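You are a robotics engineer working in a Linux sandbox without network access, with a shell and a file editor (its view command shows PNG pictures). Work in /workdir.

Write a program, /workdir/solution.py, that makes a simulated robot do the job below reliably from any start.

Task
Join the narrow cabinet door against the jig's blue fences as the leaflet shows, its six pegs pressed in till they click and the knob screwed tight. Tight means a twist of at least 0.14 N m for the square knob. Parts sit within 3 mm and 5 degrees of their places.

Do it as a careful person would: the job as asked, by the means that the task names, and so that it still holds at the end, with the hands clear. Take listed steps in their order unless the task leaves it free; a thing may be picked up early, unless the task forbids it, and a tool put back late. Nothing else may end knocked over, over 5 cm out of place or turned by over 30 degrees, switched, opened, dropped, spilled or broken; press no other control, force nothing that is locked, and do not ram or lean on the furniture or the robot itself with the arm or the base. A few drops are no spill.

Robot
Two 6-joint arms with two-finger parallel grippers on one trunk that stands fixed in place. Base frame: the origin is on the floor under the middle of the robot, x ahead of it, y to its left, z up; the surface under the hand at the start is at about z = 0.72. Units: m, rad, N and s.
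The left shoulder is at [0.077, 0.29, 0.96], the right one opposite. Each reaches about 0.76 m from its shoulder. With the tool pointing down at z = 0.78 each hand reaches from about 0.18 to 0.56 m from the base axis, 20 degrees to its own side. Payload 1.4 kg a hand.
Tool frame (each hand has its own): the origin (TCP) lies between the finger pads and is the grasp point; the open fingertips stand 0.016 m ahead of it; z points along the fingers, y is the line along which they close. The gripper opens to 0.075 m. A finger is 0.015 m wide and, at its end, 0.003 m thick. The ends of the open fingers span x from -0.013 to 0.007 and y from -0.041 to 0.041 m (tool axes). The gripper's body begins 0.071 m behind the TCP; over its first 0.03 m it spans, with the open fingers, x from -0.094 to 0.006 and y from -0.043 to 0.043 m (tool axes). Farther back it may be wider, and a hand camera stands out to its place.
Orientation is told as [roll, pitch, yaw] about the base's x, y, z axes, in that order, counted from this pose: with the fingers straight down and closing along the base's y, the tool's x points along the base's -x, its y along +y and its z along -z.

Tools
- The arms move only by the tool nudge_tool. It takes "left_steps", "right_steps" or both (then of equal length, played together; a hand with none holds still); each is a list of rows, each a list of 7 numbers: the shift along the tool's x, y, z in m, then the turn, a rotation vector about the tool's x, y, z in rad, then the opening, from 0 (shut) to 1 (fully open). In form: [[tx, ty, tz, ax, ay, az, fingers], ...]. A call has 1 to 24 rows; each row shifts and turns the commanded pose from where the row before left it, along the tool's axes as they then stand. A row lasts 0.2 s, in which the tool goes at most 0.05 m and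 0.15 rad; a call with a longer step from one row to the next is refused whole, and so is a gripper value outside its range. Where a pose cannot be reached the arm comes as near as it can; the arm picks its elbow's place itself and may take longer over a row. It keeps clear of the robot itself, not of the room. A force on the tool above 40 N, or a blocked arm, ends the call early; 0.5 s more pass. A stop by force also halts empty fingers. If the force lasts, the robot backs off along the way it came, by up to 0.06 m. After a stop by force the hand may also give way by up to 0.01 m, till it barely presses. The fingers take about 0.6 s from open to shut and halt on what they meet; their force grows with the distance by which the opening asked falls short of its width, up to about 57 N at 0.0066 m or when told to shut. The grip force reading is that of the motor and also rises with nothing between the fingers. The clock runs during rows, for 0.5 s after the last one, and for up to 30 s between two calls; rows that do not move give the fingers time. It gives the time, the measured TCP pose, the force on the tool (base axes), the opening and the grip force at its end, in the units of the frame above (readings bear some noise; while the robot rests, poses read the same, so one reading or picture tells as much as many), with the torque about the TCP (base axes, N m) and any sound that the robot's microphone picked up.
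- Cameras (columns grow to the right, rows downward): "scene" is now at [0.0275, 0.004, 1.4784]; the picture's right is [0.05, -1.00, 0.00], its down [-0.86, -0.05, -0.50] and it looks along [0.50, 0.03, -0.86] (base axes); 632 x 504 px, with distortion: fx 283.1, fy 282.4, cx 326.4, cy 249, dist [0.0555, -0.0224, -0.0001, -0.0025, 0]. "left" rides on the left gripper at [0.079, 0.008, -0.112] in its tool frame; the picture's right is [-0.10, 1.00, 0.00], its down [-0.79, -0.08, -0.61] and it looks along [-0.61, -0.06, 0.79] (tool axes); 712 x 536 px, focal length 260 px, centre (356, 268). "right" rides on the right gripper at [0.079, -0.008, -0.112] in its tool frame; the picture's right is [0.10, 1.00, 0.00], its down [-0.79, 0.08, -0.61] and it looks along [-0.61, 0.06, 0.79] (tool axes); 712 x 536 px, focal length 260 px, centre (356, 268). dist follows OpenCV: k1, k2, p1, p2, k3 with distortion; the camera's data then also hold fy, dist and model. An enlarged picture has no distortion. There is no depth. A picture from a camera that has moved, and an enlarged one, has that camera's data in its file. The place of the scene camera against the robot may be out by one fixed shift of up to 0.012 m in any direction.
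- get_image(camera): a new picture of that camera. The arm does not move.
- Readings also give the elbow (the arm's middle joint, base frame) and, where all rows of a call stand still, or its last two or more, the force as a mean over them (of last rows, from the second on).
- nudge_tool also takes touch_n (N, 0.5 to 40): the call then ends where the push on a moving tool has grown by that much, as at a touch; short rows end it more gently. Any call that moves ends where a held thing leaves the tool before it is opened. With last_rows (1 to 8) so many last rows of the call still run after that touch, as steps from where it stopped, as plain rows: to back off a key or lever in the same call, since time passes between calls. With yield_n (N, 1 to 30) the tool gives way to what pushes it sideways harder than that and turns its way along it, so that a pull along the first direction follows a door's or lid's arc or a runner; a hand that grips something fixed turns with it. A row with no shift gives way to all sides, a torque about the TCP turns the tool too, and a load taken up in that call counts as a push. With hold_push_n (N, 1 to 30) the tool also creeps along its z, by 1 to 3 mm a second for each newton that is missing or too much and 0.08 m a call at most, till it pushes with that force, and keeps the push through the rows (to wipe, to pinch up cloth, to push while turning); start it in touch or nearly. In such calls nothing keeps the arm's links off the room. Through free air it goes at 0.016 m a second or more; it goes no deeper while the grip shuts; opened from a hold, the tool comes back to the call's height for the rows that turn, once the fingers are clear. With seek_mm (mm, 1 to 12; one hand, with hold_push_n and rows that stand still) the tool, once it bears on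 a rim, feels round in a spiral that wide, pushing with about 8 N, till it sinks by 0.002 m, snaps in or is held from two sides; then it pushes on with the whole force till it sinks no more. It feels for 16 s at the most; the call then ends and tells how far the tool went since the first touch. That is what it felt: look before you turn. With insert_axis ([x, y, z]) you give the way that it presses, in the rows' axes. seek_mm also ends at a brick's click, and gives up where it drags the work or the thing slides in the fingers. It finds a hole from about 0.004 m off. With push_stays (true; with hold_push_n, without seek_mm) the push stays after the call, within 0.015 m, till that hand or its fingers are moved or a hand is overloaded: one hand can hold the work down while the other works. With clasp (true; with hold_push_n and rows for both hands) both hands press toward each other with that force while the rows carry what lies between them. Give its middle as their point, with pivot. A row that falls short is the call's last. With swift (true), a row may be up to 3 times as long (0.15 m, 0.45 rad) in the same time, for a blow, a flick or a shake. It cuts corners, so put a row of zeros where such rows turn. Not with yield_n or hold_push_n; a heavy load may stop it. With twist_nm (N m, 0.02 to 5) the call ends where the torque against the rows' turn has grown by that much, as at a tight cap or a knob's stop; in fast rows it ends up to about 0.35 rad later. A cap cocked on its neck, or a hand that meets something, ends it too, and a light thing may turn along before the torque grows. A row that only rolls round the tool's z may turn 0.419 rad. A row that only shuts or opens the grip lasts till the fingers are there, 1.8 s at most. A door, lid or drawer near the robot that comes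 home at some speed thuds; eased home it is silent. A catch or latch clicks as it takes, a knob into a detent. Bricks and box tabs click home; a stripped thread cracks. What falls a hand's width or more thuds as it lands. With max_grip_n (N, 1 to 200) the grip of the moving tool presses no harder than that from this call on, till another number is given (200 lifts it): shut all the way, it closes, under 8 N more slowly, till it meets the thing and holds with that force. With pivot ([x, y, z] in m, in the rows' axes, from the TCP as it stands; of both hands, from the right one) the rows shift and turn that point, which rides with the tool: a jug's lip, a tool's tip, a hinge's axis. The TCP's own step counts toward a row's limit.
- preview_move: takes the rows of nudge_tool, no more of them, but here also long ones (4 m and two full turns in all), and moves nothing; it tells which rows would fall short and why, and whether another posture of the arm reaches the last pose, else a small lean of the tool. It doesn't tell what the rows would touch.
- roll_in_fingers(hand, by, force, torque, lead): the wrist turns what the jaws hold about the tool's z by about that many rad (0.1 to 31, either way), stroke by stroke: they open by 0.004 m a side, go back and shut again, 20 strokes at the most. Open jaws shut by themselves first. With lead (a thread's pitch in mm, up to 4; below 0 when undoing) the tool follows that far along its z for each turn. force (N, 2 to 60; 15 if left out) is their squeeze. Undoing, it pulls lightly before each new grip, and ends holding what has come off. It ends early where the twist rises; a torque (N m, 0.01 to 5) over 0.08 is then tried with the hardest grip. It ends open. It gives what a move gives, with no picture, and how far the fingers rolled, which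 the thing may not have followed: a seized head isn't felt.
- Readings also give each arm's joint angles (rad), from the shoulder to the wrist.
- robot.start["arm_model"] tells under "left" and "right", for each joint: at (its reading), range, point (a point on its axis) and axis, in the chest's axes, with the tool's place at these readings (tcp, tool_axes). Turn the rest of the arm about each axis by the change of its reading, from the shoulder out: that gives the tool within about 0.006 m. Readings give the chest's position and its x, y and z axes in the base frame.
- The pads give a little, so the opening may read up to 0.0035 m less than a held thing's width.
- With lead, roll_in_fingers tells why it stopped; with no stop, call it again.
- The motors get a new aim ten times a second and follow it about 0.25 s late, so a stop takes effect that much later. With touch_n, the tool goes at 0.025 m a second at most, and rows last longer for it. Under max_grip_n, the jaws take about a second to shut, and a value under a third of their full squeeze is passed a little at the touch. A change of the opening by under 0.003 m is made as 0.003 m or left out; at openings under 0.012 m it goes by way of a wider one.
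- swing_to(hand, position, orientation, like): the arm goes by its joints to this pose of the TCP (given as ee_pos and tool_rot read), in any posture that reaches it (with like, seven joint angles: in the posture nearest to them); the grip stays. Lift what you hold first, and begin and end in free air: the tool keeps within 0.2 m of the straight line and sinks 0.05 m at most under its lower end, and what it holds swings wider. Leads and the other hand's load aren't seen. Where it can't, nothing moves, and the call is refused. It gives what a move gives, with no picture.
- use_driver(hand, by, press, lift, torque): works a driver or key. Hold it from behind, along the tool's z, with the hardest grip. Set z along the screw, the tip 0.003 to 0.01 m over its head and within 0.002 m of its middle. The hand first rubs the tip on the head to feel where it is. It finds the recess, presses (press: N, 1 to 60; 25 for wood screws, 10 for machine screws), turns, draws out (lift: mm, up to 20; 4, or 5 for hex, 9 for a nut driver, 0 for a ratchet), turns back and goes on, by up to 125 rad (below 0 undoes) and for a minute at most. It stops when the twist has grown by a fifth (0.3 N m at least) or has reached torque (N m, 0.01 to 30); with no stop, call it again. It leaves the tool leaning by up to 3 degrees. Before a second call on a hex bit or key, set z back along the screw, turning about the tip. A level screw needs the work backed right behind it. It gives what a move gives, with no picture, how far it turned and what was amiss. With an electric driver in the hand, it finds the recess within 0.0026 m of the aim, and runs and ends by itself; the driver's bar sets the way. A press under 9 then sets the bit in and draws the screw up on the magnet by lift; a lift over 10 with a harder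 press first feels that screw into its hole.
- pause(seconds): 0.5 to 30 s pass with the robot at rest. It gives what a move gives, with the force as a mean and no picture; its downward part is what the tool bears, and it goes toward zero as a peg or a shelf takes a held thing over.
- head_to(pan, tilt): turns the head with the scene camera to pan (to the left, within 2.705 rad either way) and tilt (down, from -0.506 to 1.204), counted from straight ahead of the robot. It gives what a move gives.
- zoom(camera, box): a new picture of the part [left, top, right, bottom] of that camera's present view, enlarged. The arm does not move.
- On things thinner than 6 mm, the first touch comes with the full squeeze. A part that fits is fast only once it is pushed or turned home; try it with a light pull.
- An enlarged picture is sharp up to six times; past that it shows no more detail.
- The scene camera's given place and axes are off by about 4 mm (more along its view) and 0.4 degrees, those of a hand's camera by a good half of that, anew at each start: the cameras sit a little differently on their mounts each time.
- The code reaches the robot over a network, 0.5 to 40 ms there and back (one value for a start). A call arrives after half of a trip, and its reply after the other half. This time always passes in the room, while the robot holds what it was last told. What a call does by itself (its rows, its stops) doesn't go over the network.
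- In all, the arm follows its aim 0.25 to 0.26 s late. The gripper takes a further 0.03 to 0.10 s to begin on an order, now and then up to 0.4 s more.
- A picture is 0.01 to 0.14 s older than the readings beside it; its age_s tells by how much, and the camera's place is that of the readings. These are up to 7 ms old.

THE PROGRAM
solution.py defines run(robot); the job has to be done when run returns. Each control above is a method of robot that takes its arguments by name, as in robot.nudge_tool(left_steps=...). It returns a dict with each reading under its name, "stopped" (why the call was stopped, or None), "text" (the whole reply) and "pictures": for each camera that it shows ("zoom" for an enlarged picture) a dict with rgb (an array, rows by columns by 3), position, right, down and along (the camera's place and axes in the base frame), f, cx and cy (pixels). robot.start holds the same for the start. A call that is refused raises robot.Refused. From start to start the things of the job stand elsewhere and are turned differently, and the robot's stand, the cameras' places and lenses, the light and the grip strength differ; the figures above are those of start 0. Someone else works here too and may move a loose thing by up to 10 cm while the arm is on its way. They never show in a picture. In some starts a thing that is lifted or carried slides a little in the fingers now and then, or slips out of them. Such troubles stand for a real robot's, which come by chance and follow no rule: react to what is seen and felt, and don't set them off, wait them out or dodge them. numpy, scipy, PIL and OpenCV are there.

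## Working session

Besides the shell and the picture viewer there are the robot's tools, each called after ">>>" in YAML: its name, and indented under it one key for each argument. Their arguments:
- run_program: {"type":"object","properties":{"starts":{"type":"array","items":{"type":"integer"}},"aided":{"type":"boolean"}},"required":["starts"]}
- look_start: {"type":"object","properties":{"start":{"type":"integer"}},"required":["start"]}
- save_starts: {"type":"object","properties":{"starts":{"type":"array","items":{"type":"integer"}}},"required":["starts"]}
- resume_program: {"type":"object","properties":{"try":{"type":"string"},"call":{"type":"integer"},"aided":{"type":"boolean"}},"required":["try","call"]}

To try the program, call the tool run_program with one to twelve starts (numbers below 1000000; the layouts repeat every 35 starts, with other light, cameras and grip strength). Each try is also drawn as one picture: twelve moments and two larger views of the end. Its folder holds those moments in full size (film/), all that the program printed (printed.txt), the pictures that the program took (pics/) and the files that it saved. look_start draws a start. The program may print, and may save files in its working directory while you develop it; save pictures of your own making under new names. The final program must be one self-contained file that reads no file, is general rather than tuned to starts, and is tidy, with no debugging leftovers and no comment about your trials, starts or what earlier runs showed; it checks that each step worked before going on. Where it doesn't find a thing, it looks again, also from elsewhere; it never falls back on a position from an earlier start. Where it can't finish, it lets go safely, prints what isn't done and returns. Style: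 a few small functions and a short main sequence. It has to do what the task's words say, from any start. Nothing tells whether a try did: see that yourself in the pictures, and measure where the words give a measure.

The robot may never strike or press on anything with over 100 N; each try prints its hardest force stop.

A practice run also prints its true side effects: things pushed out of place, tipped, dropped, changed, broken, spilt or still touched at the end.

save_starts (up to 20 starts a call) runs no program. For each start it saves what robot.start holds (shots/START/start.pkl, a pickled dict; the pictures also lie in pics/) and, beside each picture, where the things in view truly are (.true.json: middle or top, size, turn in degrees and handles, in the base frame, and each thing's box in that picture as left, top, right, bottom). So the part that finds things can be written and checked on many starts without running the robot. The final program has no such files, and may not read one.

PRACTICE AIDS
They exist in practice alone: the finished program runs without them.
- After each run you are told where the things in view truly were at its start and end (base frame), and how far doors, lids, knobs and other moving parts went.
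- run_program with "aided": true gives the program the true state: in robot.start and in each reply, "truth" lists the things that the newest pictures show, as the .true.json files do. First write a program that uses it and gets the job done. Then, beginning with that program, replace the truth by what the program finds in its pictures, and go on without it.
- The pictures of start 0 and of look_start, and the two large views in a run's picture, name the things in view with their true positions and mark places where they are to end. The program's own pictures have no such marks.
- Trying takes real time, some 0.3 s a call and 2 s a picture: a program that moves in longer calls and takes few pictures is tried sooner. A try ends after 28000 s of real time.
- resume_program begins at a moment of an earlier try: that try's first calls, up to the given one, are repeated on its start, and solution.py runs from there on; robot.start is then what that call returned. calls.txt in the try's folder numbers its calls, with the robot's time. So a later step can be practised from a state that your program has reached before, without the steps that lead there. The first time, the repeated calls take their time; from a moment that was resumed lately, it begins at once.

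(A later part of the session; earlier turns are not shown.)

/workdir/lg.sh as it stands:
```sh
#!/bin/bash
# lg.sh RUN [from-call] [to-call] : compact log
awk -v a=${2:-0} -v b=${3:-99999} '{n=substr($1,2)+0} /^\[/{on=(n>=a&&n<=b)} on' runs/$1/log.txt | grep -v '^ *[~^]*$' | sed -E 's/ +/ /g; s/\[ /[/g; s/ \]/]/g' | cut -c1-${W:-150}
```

```bash
cd /workdir && W=120 ./lg.sh 047_start125 700 812 | grep -v "inspect" | cut -c1-110 | head -100; ls runs/047_start125/o1{1,2}* | tr '\n' ' '
```

```text
[703] o111 look left 0.87 arm [0.3 -0.3 -0.2 0.1 -0.1 0.] peg 0.79 [0.3 0.1 0.]
[703] proud 0.113 0.059
[703] DONE 9 1016
[706] offset door 1.228 [-0.93 -1.] -0.039
[708] o113 look left 0.83 arm [-0.2 -0.4 -0.1 0.1 0.1 0.] stile 0.88 [-0.2 -0.8 0.]
[709] press [1.5 0.6 -5.4] flex [0.1 -0.1 0.1] [-0.3 -0.8 1.5] 
[710] press [0.6 -0.8 -3.8] flex [0.1 -0.1 0.1] [-1.1 -1.1 1.5] 
[711] press [0.3 -0.5 -0.1] flex [0. 0. 0.] [-2.1 1.3 0.3] 
[711] beside left 22 [-5.28 0.52 0.07]
[713] shift [9.2 1.6 -0.4] err [-6.4 -0.8 0.6] dq [-12. 17. -29.] q3 1.59 [-5.3 -1.1 6.3]
[713] pushed [-0.4 -0.9 0.6 0.1 0.8 0.3] [-5.3 -1.1 6.3]
[717] offset door 0.323 [-0.99 -1.04] -0.002
[717] plan peg right 6.699 3.132
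[719] o115 look right 0.77 arm [1. -0.1 -0.8 -0.1 0.3 -0.2]
[719] o116 peg 0.93 [0.8 0.7 0. 0. -0. -2.6]
[721] press [-0.5 0.1 -7.] flex [0.1 0. 0.1] [-1.2 -0.3 1.3] 
[722] press [-0.2 0.2 -4.9] flex [0. 0. 0.] [-1. 0.1 1.] 
[723] press [0.1 0.2 -2.4] flex [0. 0. 0.] [0.2 0.2 1.] 
[724] press [-1.1 -0.5 -2.] flex [0. 0. 0.] [-0.9 -0.8 0.9] 
[725] press [-0.9 -0.5 0.3] flex [0. 0. 0.] [-1.8 1. 0.1] 
[727] o117 look right 0.85 arm [0.5 0.3 0. -0.1 -0.2 -0.2] peg 0.85 [0.2 0.4 3.3]
[727] press [-0.8 -1. -7.7] flex [0. 0. 0.] [-1.8 1. 0.1] 
[728] press [-0.9 -1.1 -7.8] flex [0. 0. 0.] [-0.7 -0.5 0.8] 
[729] press [-0.6 -0.5 -7.1] flex [0. 0. 0.] [0.1 0.2 0.3] 
[730] press [-0.5 -0.3 -6.1] flex [0. 0. 0.] [-0.2 0.6 0.4] 
[731] press [-0.6 -0.5 -5.2] flex [0. 0. 0.] [-0.5 0.2 0.6] 
[732] press [-0.5 -0.5 -4.2] flex [0. 0. 0.] [-0.9 -0.3 0.5] 
[733] press [0.3 -0.3 -2.3] flex [0. 0. 0.] [-1.9 0.5 0.7] 
[734] press [0.1 0.2 -1.2] flex [0. 0. 0.] [-1.7 0.3 1.] 
[735] press [-0.1 0.5 -0.2] flex [0.4 0.1 0.3] [-0.7 0.4 1.9] 
[735] grasp right peg [0.5 -0.19 0.73] tilt 50 miss [-0.3 -0.7 -0.1 -0.1 1.1 -3.6] [-0.7 0.4 1.9]
[738] o118 hold peg 0.81 w12.8 [-0.1 0.3 -0.1 -0. -0.2 -0.]
[742] o119 look right 0.90 arm [0.6 -2.7 -1.1 -0.1 0.1 -0.2] stile 0.91 [-1.5 -1.8 0.3]
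[743] o120 hold peg 0.89 w12.5 [0.6 0.2 0.4 -0. 0.7 -0.]
[744] press [0.8 -0.3 -6.2] flex [0. 0. 0.] [-0.5 0.5 0.7] 
[745] press [0.2 0.1 -3.9] flex [0. 0. 0.] [-0.3 -0.2 0.7] 
[746] press [0.6 0. -0.8] flex [0. 0. 0.1] [-0.4 -0.7 1.1] 
[748] o121 look right 0.93 arm [-0.2 0.8 0.2 0.1 0.1 0.1] stile 0.94 [-0.1 0.4 -0.1]
[748] press [0.7 -0.2 -11.9] flex [0. 0. 0.1] [-0.4 -0.7 1.1] 
[749] press [0.8 0.5 -10.] flex [0. 0. 0.] [0. -0.4 0.4] 
[750] press [-0.7 -2. -9.4] flex [0. 0. 0.] [-1.3 -3.4 0.4] 
[751] press [-0.4 -1.5 -8.] flex [0. 0. 0.] [0.6 -0.1 0.3] 
[752] press [-0.3 -1.1 -8.] flex [0. 0. 0.] [1.2 1.5 -0.8] 
[753] press [-0. -0.4 -7.3] flex [0. 0. 0.] [2. 2.4 -0.6] 
[754] press [-0. -0.4 -7.3] flex [0. 0. 0.] [1. 2. -1.7] 
[755] press [-0.6 -0.5 -7.7] flex [0. 0. 0.] [-0.3 -0.6 0.1] 
[756] press [-0.4 -0.6 -7.6] flex [0. 0. 0.] [-0.2 0.5 -0.2] 
[757] press [0.9 1.4 -4.8] flex [0. 0. 0.] [1.7 1.6 0.4] 
[758] press [0.7 1. -5.1] flex [0. 0. 0.] [0. 0.1 0.8] 
[759] press [-2.6 -1.4 -6.2] flex [0.7 0.1 1.4] [-0.6 3.3 3.5] 
[760] press [-1.8 -1.2 -4.4] flex [0.3 0.1 0.5] [-2.4 -2.8 1.9] 
[761] press [-2.4 -0.8 -4.9] flex [0.9 0.2 1.6] [1.1 3.6 3.9] 
[762] press [-1.7 -0.6 -3.9] flex [0.4 0.1 0.8] [-0.2 1.2 2.5] 
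[763] press [0.3 -1.3 -3.8] flex [0.2 0. 0.4] [-1. -1.4 1.7] 
[764] press [-0.3 -0.9 -4.4] flex [0.7 0.2 1.3] [0.6 0.9 3.5] 
[765] press [-0.7 -1. -4.5] flex [0.8 0.2 1.5] [-0.8 1.7 3.7] 
[766] press [-0.5 -0.8 -3.7] flex [0.9 0.2 1.7] [-1.3 -0.9 4.1] 
[767] press [-1.3 -1.3 -5.2] flex [1.3 0.3 2.4] [-1.3 1.8 5.5] 
[768] press [-1.2 -0.8 -4.9] flex [2. 0.4 3.7] [-1.1 2.9 7.9] 
[768] depth peg -40 0 [-1.22 -0.83 1.14] [-1.1 2.9 7.9]
[771] o122 look right 0.90 arm [-1.3 1.1 -0.6 0.1 0.1 0.2] stile 0.88 [0.1 -0.1 0.]
[772] o123 hold peg 0.84 w12.5 [0. 0. 0. 0. 0.5 0.]
[773] press [-0.1 -0.2 -6.9] flex [0. 0. 0.1] [-1.6 -3. 1.1] 
[774] press [-0.7 -0.3 -5.1] flex [0. 0. 0.] [-2. -3.4 0.4] 
[775] press [-0.9 -0.6 -2.7] flex [0. 0. 0.] [-1.5 -2.7 0.8] 
[776] press [-0.7 -0.8 -1.8] flex [0. 0. 0.] [-1.1 -2. 0.4] 
[777] press [-0.7 -0.8 -1.8] flex [0. 0. 0.] [-1. -1.5 -0.3] 
[778] press [-0.7 -0.8 -0.7] flex [0. 0. 0.] [0.2 0.5 0.6] 
[779] press [-0.7 -0.8 -0.6] flex [0. 0. 0.] [0. 0.9 0.5] 
[780] press [-0.7 -0.8 -0.5] flex [0. 0. 0.] [-0.2 0. 0.1] 
[782] o124 look right 0.92 arm [0.1 -0.3 -0.1 -0.1 0.1 -0.] stile 0.97 [-0.1 0.2 -0.]
[782] press [1.1 -0.8 -2.4] flex [0. 0. 0.] [-0.2 0. 0.1] 
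[783] press [-1.2 -3.1 -4.3] flex [0. 0. 0.] [0.5 -0.6 0.6] 
[784] press [-0.4 -1.9 -2.8] flex [0. 0. 0.] [-1. 0.8 -0.3] 
[785] press [1.2 1.6 1.7] flex [0. 0. 0.] [1.8 2.9 -1.] 
[786] press [0.5 0.5 0.3] flex [0. 0. 0.] [-0.8 -1.4 0.2] 
[787] press [-1.5 -1.8 -2.9] flex [0. 0. 0.] [-1.3 -2.9 0.] 
[788] press [-1.5 -1.8 -2.9] flex [0. 0. 0.] [-1.3 -1.5 0.4] 
[789] press [1.2 2.3 3.] flex [0. 0. 0.] [0.5 1. -0.7] 
[790] press [0.5 1.1 1.3] flex [0. 0. 0.] [-0.8 -2.4 0.2] 
[791] press [0.6 1.1 1.6] flex [0. 0. 0.] [-0.8 -1.7 0.7] 
[792] press [-0.1 -0.1 0.] flex [0. 0. 0.] [-0.4 -1.9 0.1] 
[792] press [-0.1 -0.1 -9.] flex [0. 0. 0.] [-0.4 -1.9 0.1] 
[793] press [-0.7 -1.1 -10.7] flex [0. 0. 0.] [-1.1 -2. -0.2] 
[794] press [-0.3 -0.2 -9.2] flex [0. 0. 0.] [-0.1 0.1 0.3] 
[795] press [-0. 0.1 -7.8] flex [0. 0. 0.] [0.8 0.1 0.7] 
[796] press [0.2 0.1 -4.9] flex [0. 0. 0.] [-1.7 -2.1 0.6] 
[797] press [-1. -1.2 -4.9] flex [0. 0. 0.] [-2.1 -3. 0.5] 
[798] press [-1.2 -1.3 -5.2] flex [0.2 0. 0.3] [-3. -2.9 1.6] 
[799] press [-1.2 -1.3 -5.3] flex [0.2 0. 0.4] [-2.4 -3.2 1.8] 
[800] press [-1.5 -0.1 -3.6] flex [0.1 0. 0.3] [-1.3 0.4 1.5] 
[801] press [-1.6 -0.5 -4.3] flex [0.1 0. 0.2] [-1.6 -1.9 1.4] 
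[802] press [-1.4 -0.6 -4.8] flex [0.1 0. 0.2] [-0.7 -2.2 1.4] 
[803] press [-0.8 -0.5 -3.6] flex [0.2 0. 0.3] [-1.9 -3.6 1.6] 
[804] press [-2. -0.2 -4.5] flex [0.6 0.1 1.] [-2.1 -2.6 2.9] 
[805] press [-2.2 -0.3 -4.4] flex [1.1 0.2 2.] [0.1 2.8 4.6] 
[806] press [-2.5 -0.7 -5.] flex [1.5 0.3 2.8] [-0.4 3.2 6.1] 
[807] press [-3. -1. -6.] flex [1.8 0.4 3.4] [-0.5 3.1 7.3] 
[807] depth peg -41 0.002 [-4.91 -0.45 -0.04] [-0.5 3.1 7.3]
[810] o125 look right 0.89 arm [-0.4 0.2 -0.3 0.1 0. 0.1] stile 0.91 [0.1 -0.2 0.]
runs/047_start125/o110_look.jpg runs/047_start125/o111_look.jpg runs/047_start125/o112_inspect.jpg runs/047_start125/o113_look.jpg runs/047_start125/o114_inspect.jpg runs/047_start125/o115_look.jpg runs/047_start125/o116_peg.jpg runs/047_start125/o117_look.jpg runs/047_start125/o118_hold.jpg runs/047_start125/o119_look.jpg runs/047_start125/o120_hold.jpg runs/047_start125/o121_look.jpg runs/047_start125/o122_look.jpg runs/047_start125/o123_hold.jpg runs/047_start125/o124_look.jpg runs/047_start125/o125_look.jpg runs/047_start125/o126_hold.jpg runs/047_start125/o127_look.jpg runs/047_start125/o128_look.jpg runs/047_start125/o129_hold.jpg 
```

```bash
cd /workdir && wc -l src/*.py && cat src/00_head.py src/40_arm.py
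```

```text
    95 src/00_head.py
   135 src/10_shapes.py
   207 src/20_fit.py
   328 src/30_find.py
   306 src/40_arm.py
   286 src/50_bench.py
   416 src/60_carry.py
   156 src/70_frame.py
    91 src/80_pegs.py
    79 src/85_knob.py
    54 src/89_work.py
    15 src/90_main.py
  2168 total
"""Join the narrow cabinet door on its jig: frame, six pegs, knob.

The head camera finds the things; the hand cameras, matched against edge models of the things, tell where the
soft arms truly are.  Lengths are in m and angles in rad, except in the shapes, which are given in mm.
"""
import contextlib
import functools
import itertools
from collections import Counter, namedtuple

import cv2
import numpy as np
from scipy.linalg import block_diag
from scipy.ndimage import maximum_filter
from scipy.spatial import ConvexHull
from scipy.spatial.transform import Rotation

TABLE = 0.72
BOARD = TABLE + 0.012
DOOR_TOP = BOARD + 0.019
UP = np.array([0.0, 0.0, 1.0])
FINGERS_DOWN = np.diag([-1.0, 1.0, -1.0])
RANDOM = np.random.default_rng(0)
DEG = np.pi / 180


class Trouble(Exception):
    """A step did not work out."""


# ---------------------------------------------------------------- poses

def turn(vector):
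    """The matrix of a rotation vector; like the other functions here, it takes one or many."""
    vector = np.asarray(vector, float)
    return Rotation.from_rotvec(vector.reshape(-1, 3)).as_matrix().reshape(*vector.shape, 3)


def pose(place=(0, 0, 0), axes=np.eye(3)):
    T = np.zeros((*np.broadcast_shapes(np.shape(place)[:-1], np.shape(axes)[:-2]), 4, 4))
    T[..., :3, :3], T[..., :3, 3], T[..., 3, 3] = axes, place, 1
    return T


def flat(x, y, z=0.0, yaw=0.0):
    return pose((x, y, z), turn((0, 0, yaw)))


def on_side(height, angle=np.pi / 2):
    return pose((0, 0, height), turn((0, -angle, 0)))


def inverse(T):
    return np.linalg.inv(T)


def apply(T, points):
    origin = T[:3, 3] if T.ndim == 2 else T[..., None, :3, 3]
    return np.asarray(points, float) @ T[..., :3, :3].swapaxes(-1, -2) + origin


def shifted(T, by):
    return pose(T[..., :3, 3] + by, T[..., :3, :3])


def twisted(T, twist):
    """T shifted by twist[:3] and turned about its own origin by twist[3:], both in the outer axes."""
    return pose(T[..., :3, 3] + twist[..., :3], turn(twist[..., 3:]) @ T[..., :3, :3])


def twist_to(start, end):
    change = end[..., :3, :3] @ start[..., :3, :3].swapaxes(-1, -2)
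    vector = Rotation.from_matrix(change.reshape(-1, 3, 3)).as_rotvec().reshape(change.shape[:-1])
    return np.concatenate([end[..., :3, 3] - start[..., :3, 3], vector], -1)


def heading(T):
    return np.arctan2(T[..., 1, 0], T[..., 0, 0])


def lies_flat(T):
    return T[2, 2] > 0.9995


def wrap(angle, period=2 * np.pi):
    return (angle + period / 2) % period - period / 2


def norm(v):
    return np.linalg.norm(v, axis=-1)


def tool_axes(yaw, tilt, roll=0.0):
    """Fingers down, rolled about themselves, pointed ahead by tilt (the camera sinks) and turned to yaw."""
    return turn((0, 0, yaw)) @ turn((0, -tilt, 0)) @ turn((0, 0, roll)) @ FINGERS_DOWN

# ---------------------------------------------------------------- an arm, and how it differs from its readings

JOINTS = [0, 1, 3, 4, 5, 6]
USUAL_ERRORS = np.r_[[0] * 6, 0, 1, 11, 15, [0] * 8, 2.2, 1.3, 0.4, 0.2, 1.2, 0.6, [0] * 6] / 1000
ERROR_SIZES = np.r_[[40] * 6, 4, 4, 8, 8, 9, 9, 9, 15, 15, 1, 1, 1, [0.6] * 6, 1, 1, 1, 3, 3, 3] / 1000
PLAY = 0.0023
FRICTION_LAG = np.array([1.0, 5.5, 5.0, 8.0, 8.0, 8.0]) / 1000
FLEX = np.array([0, 0.3, 1.5, 11, 15, 0]) / 1000
GIVE = FLEX + 1 / np.array([200, 500, 340, 18, 18, 18])
READING_NOISE = np.r_[[0.0003] * 3, [0.001] * 3]


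def read_pose(reply, side):
    return pose(reply[side + "_ee_pos"], Rotation.from_euler("xyz", reply[side + "_tool_rot"]).as_matrix() @ FINGERS_DOWN)


def straight(*corners):
    """Poses close together on straight lines through the corners."""
    poses = [corners[0]]
    for corner in corners[1:]:
        leg = twist_to(poses[-1], corner)
        count = int(max(norm(leg[:3]) / 0.008, norm(leg[3:]) / 0.05)) + 2
        poses += list(twisted(poses[-1], np.outer(np.arange(1, count + 1) / count, leg)))
    return np.array(poses)


class Linkage:
    """The arm's joints, with a Kalman filter on its errors.

    The errors are: six joint offsets, four sags under gravity, the base's shift and tilt, the tool's shift, six
    backlashes, and a twist that holds only near the present pose.  `taut` tells which way each backlash is taken up.
    """

    def __init__(self, start, side):
        model = start["arm_model"][side]
        self.zero, self.limits = np.array(model["at"])[JOINTS], np.array(model["range"])[JOINTS].T + [[0.03], [-0.03]]
        self.limits[0, 2] = 0.36
        self.pivots = np.array(model["point"])[JOINTS] + start["chest position"]
        self.axes = np.array(model["axis"])[JOINTS]
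        self.axes /= norm(self.axes)[:, None]
        self.tool = pose(np.add(model["tcp"], start["chest position"]),
                         Rotation.from_matrix(np.transpose(model["tool_axes"])).as_matrix())
        self.errors, self.covariance, self.taut = USUAL_ERRORS, np.diag(ERROR_SIZES ** 2), np.zeros(6)

    def chain(self, q):
        """The tool's pose as it would be read, its twist for each joint, and the joints' places."""
        T, pivots, axes = pose(np.zeros((*q.shape[:-1], 3))), [], []
        for k, (pivot, axis) in enumerate(zip(self.pivots, self.axes)):
            pivots.append(T[..., :3, :3] @ pivot + T[..., :3, 3])
            axes.append(T[..., :3, :3] @ axis)
            R = turn((q[..., k, None] - self.zero[k]) * axis)
            T = T @ pose(pivot - R @ pivot, R)
        T, pivots, axes = T @ self.tool, np.stack(pivots, -2), np.stack(axes, -2)
        return T, np.concatenate([np.cross(axes, T[..., None, :3, 3] - pivots), axes], -1).swapaxes(-1, -2), pivots

    def gravity(self, q):
        """Roughly the torques that the links' weights put on the four middle joints."""
        T, twists, pivots = self.chain(q)
        centres = [(pivots[..., k, :] + pivots[..., k + 1, :]) / 2 for k in (1, 2, 3)]
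        centres += [pivots[..., 5, :], (T @ (-0.044, 0, -0.09, 1))[..., :3]]
        weights = 9.81 * np.array([1.3, 1.0, 0.45, 0.4, 0.6])
        return np.stack([sum(w * (np.cross(UP, c - pivots[..., j, :]) * twists[..., 3:, j]).sum(-1)
                             for c, w in zip(centres[j - 1:], weights[j - 1:])) for j in range(1, 5)], -1)

    def true(self, q):
        """The tool's true pose at these readings, and its twists for each error."""
        torques = self.gravity(q)
        bent = q + self.errors[:6]
        bent[..., 1:5] += self.errors[6:10] * torques
        T, twists, _ = self.chain(bent)
        slope = np.zeros((*q.shape[:-1], 6, len(self.errors)))
        slope[..., :6], slope[..., 6:10] = twists, twists[..., 1:5] * torques[..., None, :]
        slope[..., :5, 10:15], slope[..., :3, 15:18] = np.eye(5), T[..., :3, :3]
        slope[..., 18:24], slope[..., 24:] = -twists * self.taut, np.eye(6)
        for k in (0, 1):
            slope[..., :3, 13 + k] = np.cross(np.eye(3)[k], T[..., :3, 3] - self.pivots[0])
        return twisted(T, slope[..., 10:] @ self.errors[10:]), slope

    def solve(self, targets, seed=None, rounds=18):
        """The readings that bring the tool to the targets, and by how much (m) they miss."""
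        if seed is None:
            wrist = targets[..., :3, 3] - 0.19 * targets[..., :3, 2] - self.pivots[0]
            seed = np.zeros((*targets.shape[:-2], 6)) + (0, 0.6, 1.6, 0.6, 1.57, 0)
            seed[..., 0] = self.axes[0, 2] * np.arctan2(wrist[..., 1], wrist[..., 0])
        q, scale = np.zeros((*targets.shape[:-2], 6)) + seed, np.r_[1, 1, 1, 0.15, 0.15, 0.15]
        for _ in range(rounds):
            T, slope = self.true(q)
            miss, twists = twist_to(T, targets) * scale, slope[..., :6] * scale[:, None]
            if norm(miss).max() < 2e-5:
                break
            pull = np.einsum("...ij,...i->...j", twists, miss)
            free = ~((q <= self.limits[0]) & (pull < 0) | (q >= self.limits[1]) & (pull > 0))
            twists = twists * free[..., None, :]
            damping = (2e-5 + 0.2 * norm(miss) ** 2 / (norm(miss) + 0.01))[..., None, None] * np.eye(6)
            step = np.linalg.solve(twists.swapaxes(-1, -2) @ twists + damping, (pull * free)[..., None])[..., 0]
            q = (q + step).clip(*self.limits)
        return q, norm(miss)

    def forget_local(self, travel):
        kept = np.r_[np.ones(24), np.full(6, np.exp(-travel / 0.15))]
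        self.errors = self.errors * kept
        self.covariance = self.covariance * np.outer(kept, kept) + np.diag((1 - kept ** 2) * ERROR_SIZES ** 2)

    def doubt(self, q):
        slope = self.true(q)[1]
        return np.linalg.cholesky(slope @ self.covariance @ slope.T + np.diag(READING_NOISE ** 2))

    def learn(self, q, fit):
        """Takes in what a fit that began with doubt(q) has found out about the tool's pose."""
        gain = self.covariance @ self.true(q)[1].T @ np.linalg.inv(fit.roots[0][:, :6]).T
        self.errors = self.errors + gain @ fit.guess[:6]
        self.covariance = self.covariance - gain @ (np.eye(6) - np.linalg.inv(fit.information)[:6, :6]) @ gain.T


class Arm(Linkage):
    def __init__(self, robot, side):
        super().__init__(robot.start, side)
        self.robot, self.side, self.sign = robot, side, 1 if side == "left" else -1
        self.q, self.opening, self.held, self.hold, self.origin = self.zero, 0.075, None, None, None
        self.parking = pose((0.15, 0.55 * self.sign, 1.02), tool_axes(0.9 * self.sign, 0))
        self.view = Picture(robot.start["pictures"][side])
        self.note(robot.start)
        self.command = self.read
        self.mount = inverse(self.read) @ self.view.told

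    def note(self, reply):
        self.reply, self.read = reply, read_pose(reply, self.side)
        self.width, self.force = reply[self.side + "_width"], np.array(reply[self.side + "_ft_force"])
        q = self.readings_for(self.read, np.array(reply[self.side + "_joint angles"])[JOINTS])
        self.forget_local(0.25 * norm(q - self.q))
        self.q, self.taut = q, (self.taut + (q - self.q) / PLAY).clip(-1, 1)

    def readings_for(self, T, q, damping=1e-3):
        for _ in range(2):
            there, twists, _ = self.chain(q)
            q = q + np.linalg.solve(twists.T @ twists + damping * np.eye(6), twists.T @ twist_to(there, T))
        return q

    @property
    def pose(self):
        return self.true(self.q)[0]

    def send(self, commands, **options):
        """Plays poses, as the robot would read them, row by row; tells whether all were played."""
        self.stopped = ""
        for first in range(0, len(commands), 24):
            poses = np.array([self.command, *commands[first:first + 24]])
            steps = twist_to(np.eye(4), inverse(poses[:-1]) @ poses[1:])
            rows = [[*step, float(self.opening / 0.075)] for step in steps.tolist()]
            self.note(self.robot.nudge_tool(**{self.side + "_steps": rows}, **options))
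            self.command = poses[-1]
            if self.reply["stopped"]:
                self.stopped = self.reply["stopped"]
                self.swing(self.read)
                if self.held and "left the tool" in self.stopped:
                    self.lose()
                return False
        return True

    def lose(self):
        thing, self.held = self.held, None
        thing.pose = self.pose @ inverse(self.hold)
        raise Trouble(f"the {thing.kind} has slipped out of the fingers")

    def play(self, commands, pace, **options):
        """Goes through these joint commands, easing in and out."""
        poses = np.array([self.command, *self.chain(np.array(commands))[0]])
        legs = twist_to(poses[:-1], poses[1:])
        time = np.r_[0, np.cumsum(np.maximum(norm(legs[:, :3]) / 0.046, norm(legs[:, 3:]) / 0.138) / pace + 1e-9)]
        count = int(np.ceil(time[-1] + 1.2))
        speeds = np.minimum(np.minimum(np.arange(count) + 0.6, np.arange(count)[::-1] * 0.5 + 0.25), 1)
        at = np.interp(np.cumsum(speeds) / speeds.sum() * time[-1], time, np.arange(len(time)))
        leg = at.astype(int).clip(0, len(legs) - 1)
        poses = twisted(poses[leg], legs[leg] * (at - leg)[:, None])
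        return self.send([*poses, poses[-1]], **options)

    @property
    def lead(self):
        """How far each joint's command is ahead of its reading."""
        return self.readings_for(self.command, self.q, 1e-7) - self.q

    def follow(self, path, pace, **options):
        """Goes through these joint readings, with each joint's command ahead by its friction and backlash."""
        lead, taut, commands = self.lead, self.taut, []
        for q, step in zip(path, np.diff([self.q, *path], axis=0)):
            lead, taut = (lead + 6 * step).clip(-FRICTION_LAG, FRICTION_LAG), (taut + step / PLAY).clip(-1, 1)
            commands.append(q + lead + (taut - self.taut) * self.errors[18:24])
        arrived = self.play(commands, pace, **options)
        if arrived:
            self.taut = taut
        return arrived

    def move(self, *targets, pace=0.4, **options):
        """Straight lines of the tool through the targets."""
        path, miss = self.solve(straight(self.pose, *targets)[1:], self.q)
        if miss.max() > 0.006:
            raise Trouble("the way is out of reach")
        return self.follow(path, pace, **options)

    def rise(self, height, pace=0.4):
        """Straight up. At full stretch the force reading can stop a free move, so it goes on after a stop."""
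        target = shifted(self.pose, height * UP)
        for _ in range(3):
            if self.follow(self.solve(straight(self.pose, target)[1:], self.q)[0], pace):
                return

    def shift(self, by, stride=0.003, **options):
        """A small move by the three big joints alone, which stick and slip less than those of the wrist."""
        slope, count = self.true(self.q)[1][:3, :3], int(norm(by) / stride) + 1
        step = np.r_[np.linalg.solve(slope.T @ slope + 2e-4 * np.eye(3), slope.T @ by), 0, 0, 0]
        way = np.sign(step) * (np.abs(step) > 0.0005)
        start = self.q + way * FRICTION_LAG + np.abs(way) * (way - self.taut) * self.errors[18:24]
        before = self.pose
        arrived = self.send(self.chain(start + np.outer(np.r_[1:count + 1, count] / count, step))[0], **options)
        debug("shift", self, by, before, step)
        return arrived

    def miss(self, target, point=(0, 0, 0)):
        """The way from a point that rides on the tool to where it is with the tool at the target."""
        return apply(target, point) - apply(self.pose, point)

    def bearing(self, point):
        """Where a point that rides on the tool is, with the links bent by the upward force on it."""
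        twists = self.true(self.q)[1][:3, 1:5]
        return apply(self.pose, point) + twists @ (FLEX[1:5] * twists[2] * max(0.0, self.force[2] - 1))

    def creep(self, spot, point=(0, 0, 0), force=8, tolerance=0.0005):
        """Brings a point of the tool down to the spot in small steps, or till it clicks or pushes this hard.

        Once it bears, the commands of all joints lead so that the push stays upright.  Tells whether it clicked.
        """
        command, level = self.q + self.lead, self.bearing(point)[2]
        for count in range(80):
            at, twists = self.bearing(point), self.true(self.q)[1][:3, :6]
            debug("press", self, spot - at)
            if norm(spot - at) < tolerance + 0.00003 * count or self.force[2] > force:
                return False
            bears = np.clip((self.force[2] - 2) / 3, 0, 1)
            level = np.clip(level + bears * (at[2] - level), at[2] - 0.004, at[2] + 0.004)
            down = min(level - spot[2], 2.2 * tolerance if norm((spot - at)[:2]) < 2.2 * tolerance and bears < 0.5 else 0.0004)
            steps = np.linalg.solve(twists[:, :3].T @ twists[:, :3] + 2e-4 * np.eye(3), twists[:, :3].T)
            gains = 0.25 * bears + (1 - bears) * np.array([0.7, 0.6, 0.25])
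            command[:3] += gains * (steps @ (np.r_[spot[:2], level] - at).clip(-0.004, 0.004)) - steps[:, 2] * down
            command, level = command - 1.6 * bears * GIVE * twists[2], level - down
            if not self.send([self.chain(command)[0]] * 2):
                raise Trouble("the hand was stopped on its way down")
            if "snap" in self.reply["text"] or "click" in self.reply["text"]:
                return True
        return False

    def drag(self, targets, push):
        """Moves through the targets while pressing down; the soft arm is sent further till it gets there or slips off."""
        way = self.miss(targets[-1]) * (1, 1, 0)
        self.move(*targets, pace=0.12, hold_push_n=push, insert_axis=(-self.read[2, :3]).tolist())
        for _ in range(4):
            miss = self.miss(targets[-1])
            debug("dragging", miss * 1000, self.force)
            if miss @ way < 0.004 * norm(way) or miss[2] > 0.0055 or self.stopped:
                break
            self.send(shifted(self.command, np.outer((0.3, 0.6, 0.6), miss * (1, 1, 0))), hold_push_n=push,
                      insert_axis=(-self.read[2, :3]).tolist())
        self.swing(self.read)

    def ease(self):
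        """Takes the push off the tool."""
        self.play([self.q + FLEX * self.true(self.q)[1][2, :6] * max(0.0, self.force[2])], 0.2)

    def grip(self, opening, **options):
        self.opening = min(opening, 0.075)
        self.send([self.command] * 2, **options)

    def swing(self, T):
        """Goes by the robot's own way to a pose as it is read, which also renews the record of the command."""
        self.note(self.robot.swing_to(
            hand=self.side, position=T[:3, 3].tolist(), like=np.insert(self.q, 2, 0).tolist(),
            orientation=Rotation.from_matrix(T[:3, :3] @ FINGERS_DOWN).as_euler("xyz").tolist()))
        self.command = T

    def picture(self, points=None, margin=0.02):
        """A picture of the hand's camera, enlarged around the points if there are any."""
        if points is None:
            return Picture(self.robot.get_image(camera=self.side)["pictures"][self.side])
        view, camera = self.view, self.pose @ self.mount
        pixels = view.pixels(camera, points).clip(0, view.size)
        half = np.ptp(pixels, axis=0) / 2 + margin * view.f / norm(points.mean(0) - camera[:3, 3])
        half = view.size / 2 * np.clip((2 * half / view.size).max(), 1 / 6, 1)
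        middle = ((pixels.min(0) + pixels.max(0)) / 2).clip(half, view.size - half)
        return Picture(self.zoom(middle - half, middle + half))

    def zoom(self, low, high):
        return self.robot.zoom(camera=self.side, box=np.r_[low, high].tolist())["pictures"]["zoom"]

    def wide_picture(self):
        """The part of the view that the fingers leave free, finer than a plain picture shows it."""
        corners = itertools.product((0.02, 0.33, 0.64), (0, 0.31))
        return mosaic([self.zoom(self.view.size * corner, self.view.size * np.add(corner, 0.34)) for corner in corners])

    def find_mount(self):
        """The open fingertips show how the camera sits on the hand."""
        picture = self.picture(apply(self.pose, OPEN_TIPS.points), 0.008)
        fit = Fit([picture], self.mount, np.eye(4), spread(*[0.0025] * 3, *[0.004] * 3),
                  [(Thing("tips", np.eye(4), OPEN_TIPS), FIXED)]).search().refine()
        if fit.matches[0] > 0.8:
            self.mount = fit.keep()
        return fit.matches[0] > 0.8
```

```bash
cd /workdir && cat src/50_bench.py
```

```text
# ---------------------------------------------------------------- the bench and what lies on it

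PARTS = ["stile", "stile", "rail", "rail", "knob rail", "panel", "panel", "knob", "holder"] + ["peg"] * 6
LOOKOUTS = [(x, y, TABLE) for x in (0.27, 0.45, 0.62) for y in (-0.45, -0.25, -0.05, 0.15, 0.35)]
TIP_SIDES = [(5.5, 16), (-5.2, 15), (-23.2, -6), (-70, -61), (6, -61), (6, -6)]


def finger_points():
    """Points on the edges of the finger on the +y side when shut, with the room that each needs."""
    corners = np.array([(x, np.interp(-z, (-16, 6, 61), (3.2, 6, 26)), z) for x, z in TIP_SIDES])
    shares = [np.linspace(0, 1, n, endpoint=False)[:, None] for n in (4, 8, 6, 1, 6, 8)]
    outer = np.vstack([a + (b - a) * share for a, b, share in zip(corners, np.roll(corners, -1, 0), shares)])
    points = np.vstack([outer, outer * (1, 0, 1)]) / 1000
    return points, np.interp(-points[:, 2], (0, 0.05), (0.0, 0.003))


FINGER_POINTS, FINGER_ROOM = finger_points()
BODY_POINTS = np.array([(x, y, z) for x in (-94, -60, -25, 6) for y in np.linspace(-43, 43, 7) for z in (-71, -101)]) / 1000
BODY_ROOM = np.interp(BODY_POINTS[:, 0], (-0.094, -0.025), (0.0115, 0.003))
STALK_POINTS = np.array([(79, -9, -114), (79, 9, -114), (60, 0, -119), (40, 0, -124), (20, 0, -129), (-44, 0, -140),
                         (-44, 0, -190)]) / 1000
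STALK_ROOM = [0.017, 0.017, 0.01, 0.01, 0.01, 0.045, 0.055]


def hand_points(opening, body_room=BODY_ROOM):
    finger = FINGER_POINTS + (0, opening / 2, 0)
    return (np.vstack([finger, finger * (1, -1, 1), BODY_POINTS, STALK_POINTS]),
            np.r_[FINGER_ROOM, FINGER_ROOM, body_room, STALK_ROOM])


BASE_PLATE = block("base plate", -1, 0.19, -0.45, 0.45, 0.81, 0.92)


def plate_gaps(arm, q):
    """The room between the hand and the robot's own base plate, which the robot judges by its readings."""
    return clearance(arm.chain(q)[0], *hand_points(0.05, BODY_ROOM.clip(max=0.003)), [BASE_PLATE])


class Bench:
    """What is known about the table, the things on it and the arms."""

    def __init__(self, robot):
        self.robot, self.arms = robot, [Arm(robot, "left"), Arm(robot, "right")]
        self.loose, self.joined, self.lost = [], [], []
        self.active, self.focus, self.play, self.whim = None, None, FIXED, 0.0
        for arm in self.arms:
            arm.swing(arm.parking)
        robot.head_to(pan=0.0, tilt=1.04)
        self.scene = Picture(robot.get_image(camera="scene")["pictures"]["scene"])
        picture = self.head_picture()
        view = Overview(picture, picture.told, [TRUNK])
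        self.jig = view.find_jig()
        if self.jig.match < 0.6:
            raise Trouble("the jig is not in sight")
        self.leaflet, self.head = view.find_leaflet(self.jig), view.camera
        self.left = view.table_edge(apply(self.jig.pose, (-0.05, 0.05, 0)), (0, 1, 0))[1]
        self.furnish()
        self.find_loose(self.overview(picture, self.head, [TRUNK]))
        self.front = min(apply(thing.pose, thing.shape.skin)[:, 0].min() for thing in self.things)

    def overview(self, picture, camera, cover):
        return Overview(picture, camera, [self.leaflet, *cover], self.left)

    def furnish(self):
        self.furniture = [Thing("leaflet", self.leaflet.pose, LEAFLET_STAND),
                          block("chest", self.jig.place[0] - 0.14, 2, self.left, 2, 0, TABLE + 0.125)]

    @property
    def things(self):
        """All that stands on the table."""
        return [thing for thing in (self.jig, *self.joined, *self.loose) if all(thing is not arm.held for arm in self.arms)]

    def head_zoom(self, points):
        pixels = self.scene.pixels(self.scene.told, points)
        middle = (pixels.min(0) + pixels.max(0)) / 2
        half = self.scene.size / 2 * max(1 / 6, ((np.ptp(pixels, axis=0) + 8) / self.scene.size).max())
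        return self.robot.zoom(camera="scene", box=np.r_[middle - half, middle + half].tolist())["pictures"]["zoom"]

    def head_picture(self):
        tiles = itertools.product(((0.17, 0.45), (0.45, 0.83)), ((-0.6, -0.19), (-0.19, 0.19), (0.19, 0.6)))
        return mosaic([self.head_zoom(box(*xs, *ys, TABLE, TABLE)) for xs, ys in tiles])

    def missing(self):
        return list((Counter(PARTS) - Counter(thing.kind for thing in self.joined + self.loose)).elements())

    def find_loose(self, view):
        """Looks for the missing things: lying flat anywhere, and fallen near where one of their kind was lost."""
        found = view.find_parts([kind for kind in self.missing() if kind != "peg"], self.things)
        lost = {thing.kind for thing in self.lost} - {"peg", "holder"}
        self.loose += [thing for thing in found if thing.kind not in lost]
        for kind in (kind for kind in self.missing() if kind in lost):
            rivals = [thing for thing in found if thing.kind == kind and not any(overlap(thing, other) for other in self.things)]
            places = [thing.place for thing in self.lost if thing.kind == kind][-2:]
            self.loose += view.find_fallen(kind, places, rivals, self.things)
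        self.loose += view.find_pegs(self.missing().count("peg"), self.things)
        debug("found", self, view)

    def survey(self, by_head=True):
        """Keeps the things that are still where they were, and looks for the others and the last one handled anew."""
        self.use(None)
        view = self.overview(self.head_picture(), self.head, [TRUNK])
        if self.play.size:
            Fit([view.picture], self.head, np.eye(4), FIXED, [(thing, FIXED) for thing in self.joined],
                self.loose, self.joined, 3 * self.play).search().refine().move_group()
        while 0 < len(self.joined) <= len(SLOTS) and not all(map(view.covers_board, self.joined)):
            self.loose, self.play = self.loose + [self.joined.pop()], FIXED
        for thing in list(self.loose):
            if thing.kind == "peg" or thing is self.focus or not view.still_there(thing, self.things):
                self.loose.remove(thing)
                self.lost.append(thing)
        if by_head:
            self.find_loose(view)

    def search(self, kind):
        """Looks down with the hands' cameras on one part of the table after the other, till such a thing is found."""
        lost = [thing.place for thing in self.lost if thing.kind == kind][-1:] or [(0.6, -0.3, 0) if kind == "peg" else (0.2, 0, 0)]
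        angles = np.array(list(itertools.product(range(-90, 91, 30), range(-10, 41, 10)))) * DEG
        for spot in sorted(LOOKOUTS, key=lambda spot: norm(np.subtract(spot, lost[0]))):
            tools = np.array([pose(spot, tool_axes(*pair)) @ pose((-0.02, 0, -0.17)) for pair in angles])
            with contextlib.suppress(Trouble):
                arm, best = self.easiest(lambda arm: strain(self, arm, tools, 0.075, []) + 8 * angles[:, 1] - np.abs(angles[:, 0]))
                arm.opening = 0.075
                self.travel(arm, tools[best])
                self.look(arm)
                self.find_loose(self.overview(arm.wide_picture(), arm.pose @ arm.mount, gripper_things(arm.pose, arm.width)))
            if any(thing.kind == kind for thing in self.loose):
                return
        raise Trouble(f"no {kind} is in sight")

    def easiest(self, costs_for):
        """The arm and the option with the least cost."""
        costs = np.array([costs_for(arm) for arm in self.arms])
        side, best = np.unravel_index(costs.argmin(), costs.shape)
        if costs.min() == np.inf:
            raise Trouble("no hand gets there")
        return self.arms[side], best

    def inspect(self, part, root):
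        """Parks the hands and measures a part against the jig in an enlarged picture of the head camera."""
        self.use(None)
        self.focus = part
        picture = Picture(self.head_zoom(apply(self.jig.pose, box(-0.165, 0.02, -0.35, 0.024, 0.012, 0.03))))
        loose = [(part, root)] + [(thing, FIXED) for thing in self.joined if thing is not part and self.play.size]
        fit = Fit([picture], self.head, np.eye(4), spread(0.0005, 0.0005, 0, 0, 0, 0), loose,
                  self.things_but(*dict(loose)), self.joined, 2 * self.play).search()
        fit.keep()
        loose = [(part, root), (self.jig, FIXED)] + [(thing, self.looseness(thing)) for thing in self.joined if thing is not part]
        fit = Fit([picture], self.head, np.eye(4), spread(0.0005, 0.0005, 0.0005, 0, 0, 0.001), loose,
                  group=self.joined, play=self.play).refine((4, 3, 3, 2))
        debug("inspect", fit, part)
        if fit.matches[0] < 0.5:
            raise Trouble(f"the {part.kind} is not where it should be")
        fit.keep()

    def any(self, kind):
        """A loose thing of this kind."""
        if all(thing.kind != kind for thing in self.loose):
            self.search(kind)
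        return next(thing for thing in self.loose if thing.kind == kind)

    def things_but(self, *these):
        return [thing for thing in self.things if all(thing is not other for other in these)]

    def obstacles(self, *ignore):
        return self.things_but(*ignore) + self.furniture + [TABLE_TOP]

    def use(self, arm):
        """Only one arm at a time is over the table."""
        if self.active not in (None, arm):
            self.active.rise(max(0.0, TABLE + 0.16 - self.active.pose[2, 3]), 0.8)
            self.active.swing(self.active.parking)
        self.active = arm

    def room(self, tools, opening, ignore=()):
        """How far a hand stays from everything at each of these poses."""
        return clearance(tools, *hand_points(opening), self.obstacles(*ignore))

    def gaps(self, tools, arm):
        """The same for this arm's hand as it is, with what it holds."""
        gaps = self.room(tools, max(arm.opening, arm.width))
        if arm.held:
            gaps = np.minimum(gaps, clearance(tools, apply(inverse(arm.hold), arm.held.shape.skin), 0.0, self.obstacles()))
        return gaps

    def heights(self, arm, tools):
        """The least heights at which the hand passes over everything along these poses, with gentle slopes."""
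        lifts = np.arange(0, 0.16, 0.007)
        gaps = self.gaps(shifted(tools, lifts[:, None, None] * UP).reshape(-1, 4, 4), arm).reshape(len(lifts), -1)
        needed = tools[:, 2, 3] + lifts[(gaps >= np.minimum(0.012, gaps.max(0) - 0.001)).argmax(0)]
        legs = twist_to(tools[:-1], tools[1:])
        way = np.r_[0, np.cumsum(norm(legs[:, :2]) + 0.1 * norm(legs[:, 3:]))]
        apart = (np.abs(way - way[:, None]) - 0.02).clip(0)
        return np.maximum(tools[:, 2, 3], np.where(needed > tools[:, 2, 3], needed - 0.6 * apart, 0).max(1))

    def passage(self, arm, target, end, detour):
        """The joints' way to the target, bowed aside by the detour and lifted over everything, and its least gap."""
        here, best = arm.pose, (0.0, None)
        across = np.linspace(arm.q, end, int(max(np.abs(end - arm.q).max(), 8 * norm(detour)) / 0.025) + 2)
        level = shifted(arm.true(across)[0], np.outer(np.sin(np.linspace(0, np.pi, len(across))), detour))
        level[:, 2, 3] = np.maximum(level[:, 2, 3] * (not arm.held), np.linspace(here[2, 3], target[2, 3], len(level)))
        heights = self.heights(arm, level)
        for lift in (0.0, 0.015, 0.03, 0.05, 0.08, 0.12, 0.18):
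            level[:, 2, 3] = np.maximum(heights, min(here[2, 3], target[2, 3]) + lift)
            up, down = arm.solve(straight(here, level[0]), arm.q)[0], arm.solve(straight(level[-1], target), end)[0]
            path = np.vstack([up, arm.solve(level, across, 8)[0], down])
            gaps = np.minimum(self.gaps(arm.true(path)[0], arm), plate_gaps(arm, path) + 0.005)
            gap = gaps[len(up):-len(down)].min()
            legs_free = gaps[:len(up)].min() > min(0, gaps[0]) - 0.002 and gaps[-len(down):].min() > 0
            if legs_free and gap > best[0] and np.abs(np.diff(path, axis=0)).max() < 0.3:
                best = gap, path
            if best[0] > 0.01:
                break
        return best

    def travel(self, arm, target):
        """Lifts the hand just enough to pass over everything, and brings it to the target."""
        self.use(arm)
        if not arm.held and arm.width > arm.opening + 0.02:
            arm.grip(arm.opening)
        (end, miss), best = arm.solve(target), (0.0, None)
        if miss > 0.003:
            raise Trouble("the place is out of reach")
        for x, y in ((0, 0), (-0.08, 0), (-0.04, -0.08), (-0.04, 0.08), (0.06, 0)):
            best = max(best, self.passage(arm, target, end, np.array([x, y, 0])), key=lambda way: way[0])
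            if best[0] > 0.006:
                break
        if best[0] < 0.001:
            raise Trouble("there is no free way")
        if not arm.follow(best[1], 0.4 if arm.held else 0.9):
            raise Trouble("the hand was stopped on its way")

    def look(self, arm, focus=None, root=FIXED, close=None):
        """Fits the things in the hand's picture, and in one enlarged around the close points; the arm learns from it.

        Tells how well the focus matched.
        """
        self.picture = arm.picture()
        pictures = [self.picture] + ([] if close is None else [arm.picture(close, 0.012)])
        tool, loose = arm.pose, [(focus, root)] if focus else []
        for thing in self.things:
            seen = self.picture.within(self.picture.pixels(tool @ arm.mount, apply(thing.pose, thing.shape.points))).mean()
            size = thing.shape.radius * self.picture.f / norm(thing.place - tool[:3, 3])
            if thing is not focus and seen > 0.05 and size > 20:
                loose.append((thing, FIXED))
        if not loose:
            return 0.0
        cover = [self.leaflet, *gripper_things(tool, arm.width)]
        if arm.held:
            arm.held.pose = tool @ inverse(arm.hold)
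            cover.append(arm.held)
        rough = Fit(pictures, tool, arm.mount, arm.doubt(arm.q), loose, cover, self.joined, self.play).search()
        loose = [(thing, root if thing in (focus, self.jig) else self.looseness(thing)) for thing, root in loose]
        fit = Fit(pictures, tool, arm.mount, arm.doubt(arm.q), loose, cover, self.joined, self.play)
        fit.guess[:len(rough.guess)] = rough.guess
        fit.refine()
        debug("look", fit, arm, focus)
        if fit.overall < 0.45:
            return 0.0
        arm.learn(arm.q, fit)
        fit.move_group()
        if focus and fit.matches[0] > 0.45:
            focus.pose = fit.poses()[1]
        return fit.matches[0] if focus else fit.overall

    def looseness(self, thing):
        shift = 0.0005 if thing in self.joined else 0.001
        return sliding(shift, min(0.03, 0.6 * shift / thing.shape.radius))

    def calibrate(self, arm):
        """A few looks at the jig from different sides teach the arm its errors."""
        middle = apply(self.jig.pose, (-0.11, -0.165 + 0.04 * arm.sign, 0))
        ahead = np.arctan2(*(middle - arm.pivots[0])[1::-1])
        views = [((-0.05, 0, 0.17), 0, 12), ((-0.02, 0.05, 0.11), -0.7, 25), ((-0.05, -0.05, 0.1), 0.7, 15),
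                 ((-0.03, 0, 0.08), 0, 30)]
        mounted, good = False, 0
        for offset, yaw, tilt in views * 2:
            tilts = tilt + np.arange(-20, 31, 5)
            targets = np.array([pose(middle + offset, tool_axes(ahead + yaw, angle * DEG)) for angle in tilts])
            with contextlib.suppress(Trouble):
                self.travel(arm, targets[(strain(self, arm, targets, 0.075, []) + 0.04 * np.abs(tilts - tilt)).argmin()])
                mounted = mounted or arm.find_mount()
                good += self.look(arm) > 0.6
            if mounted and good == len(views):
                return
        raise Trouble(f"the {arm.side} camera does not match what it sees")
```

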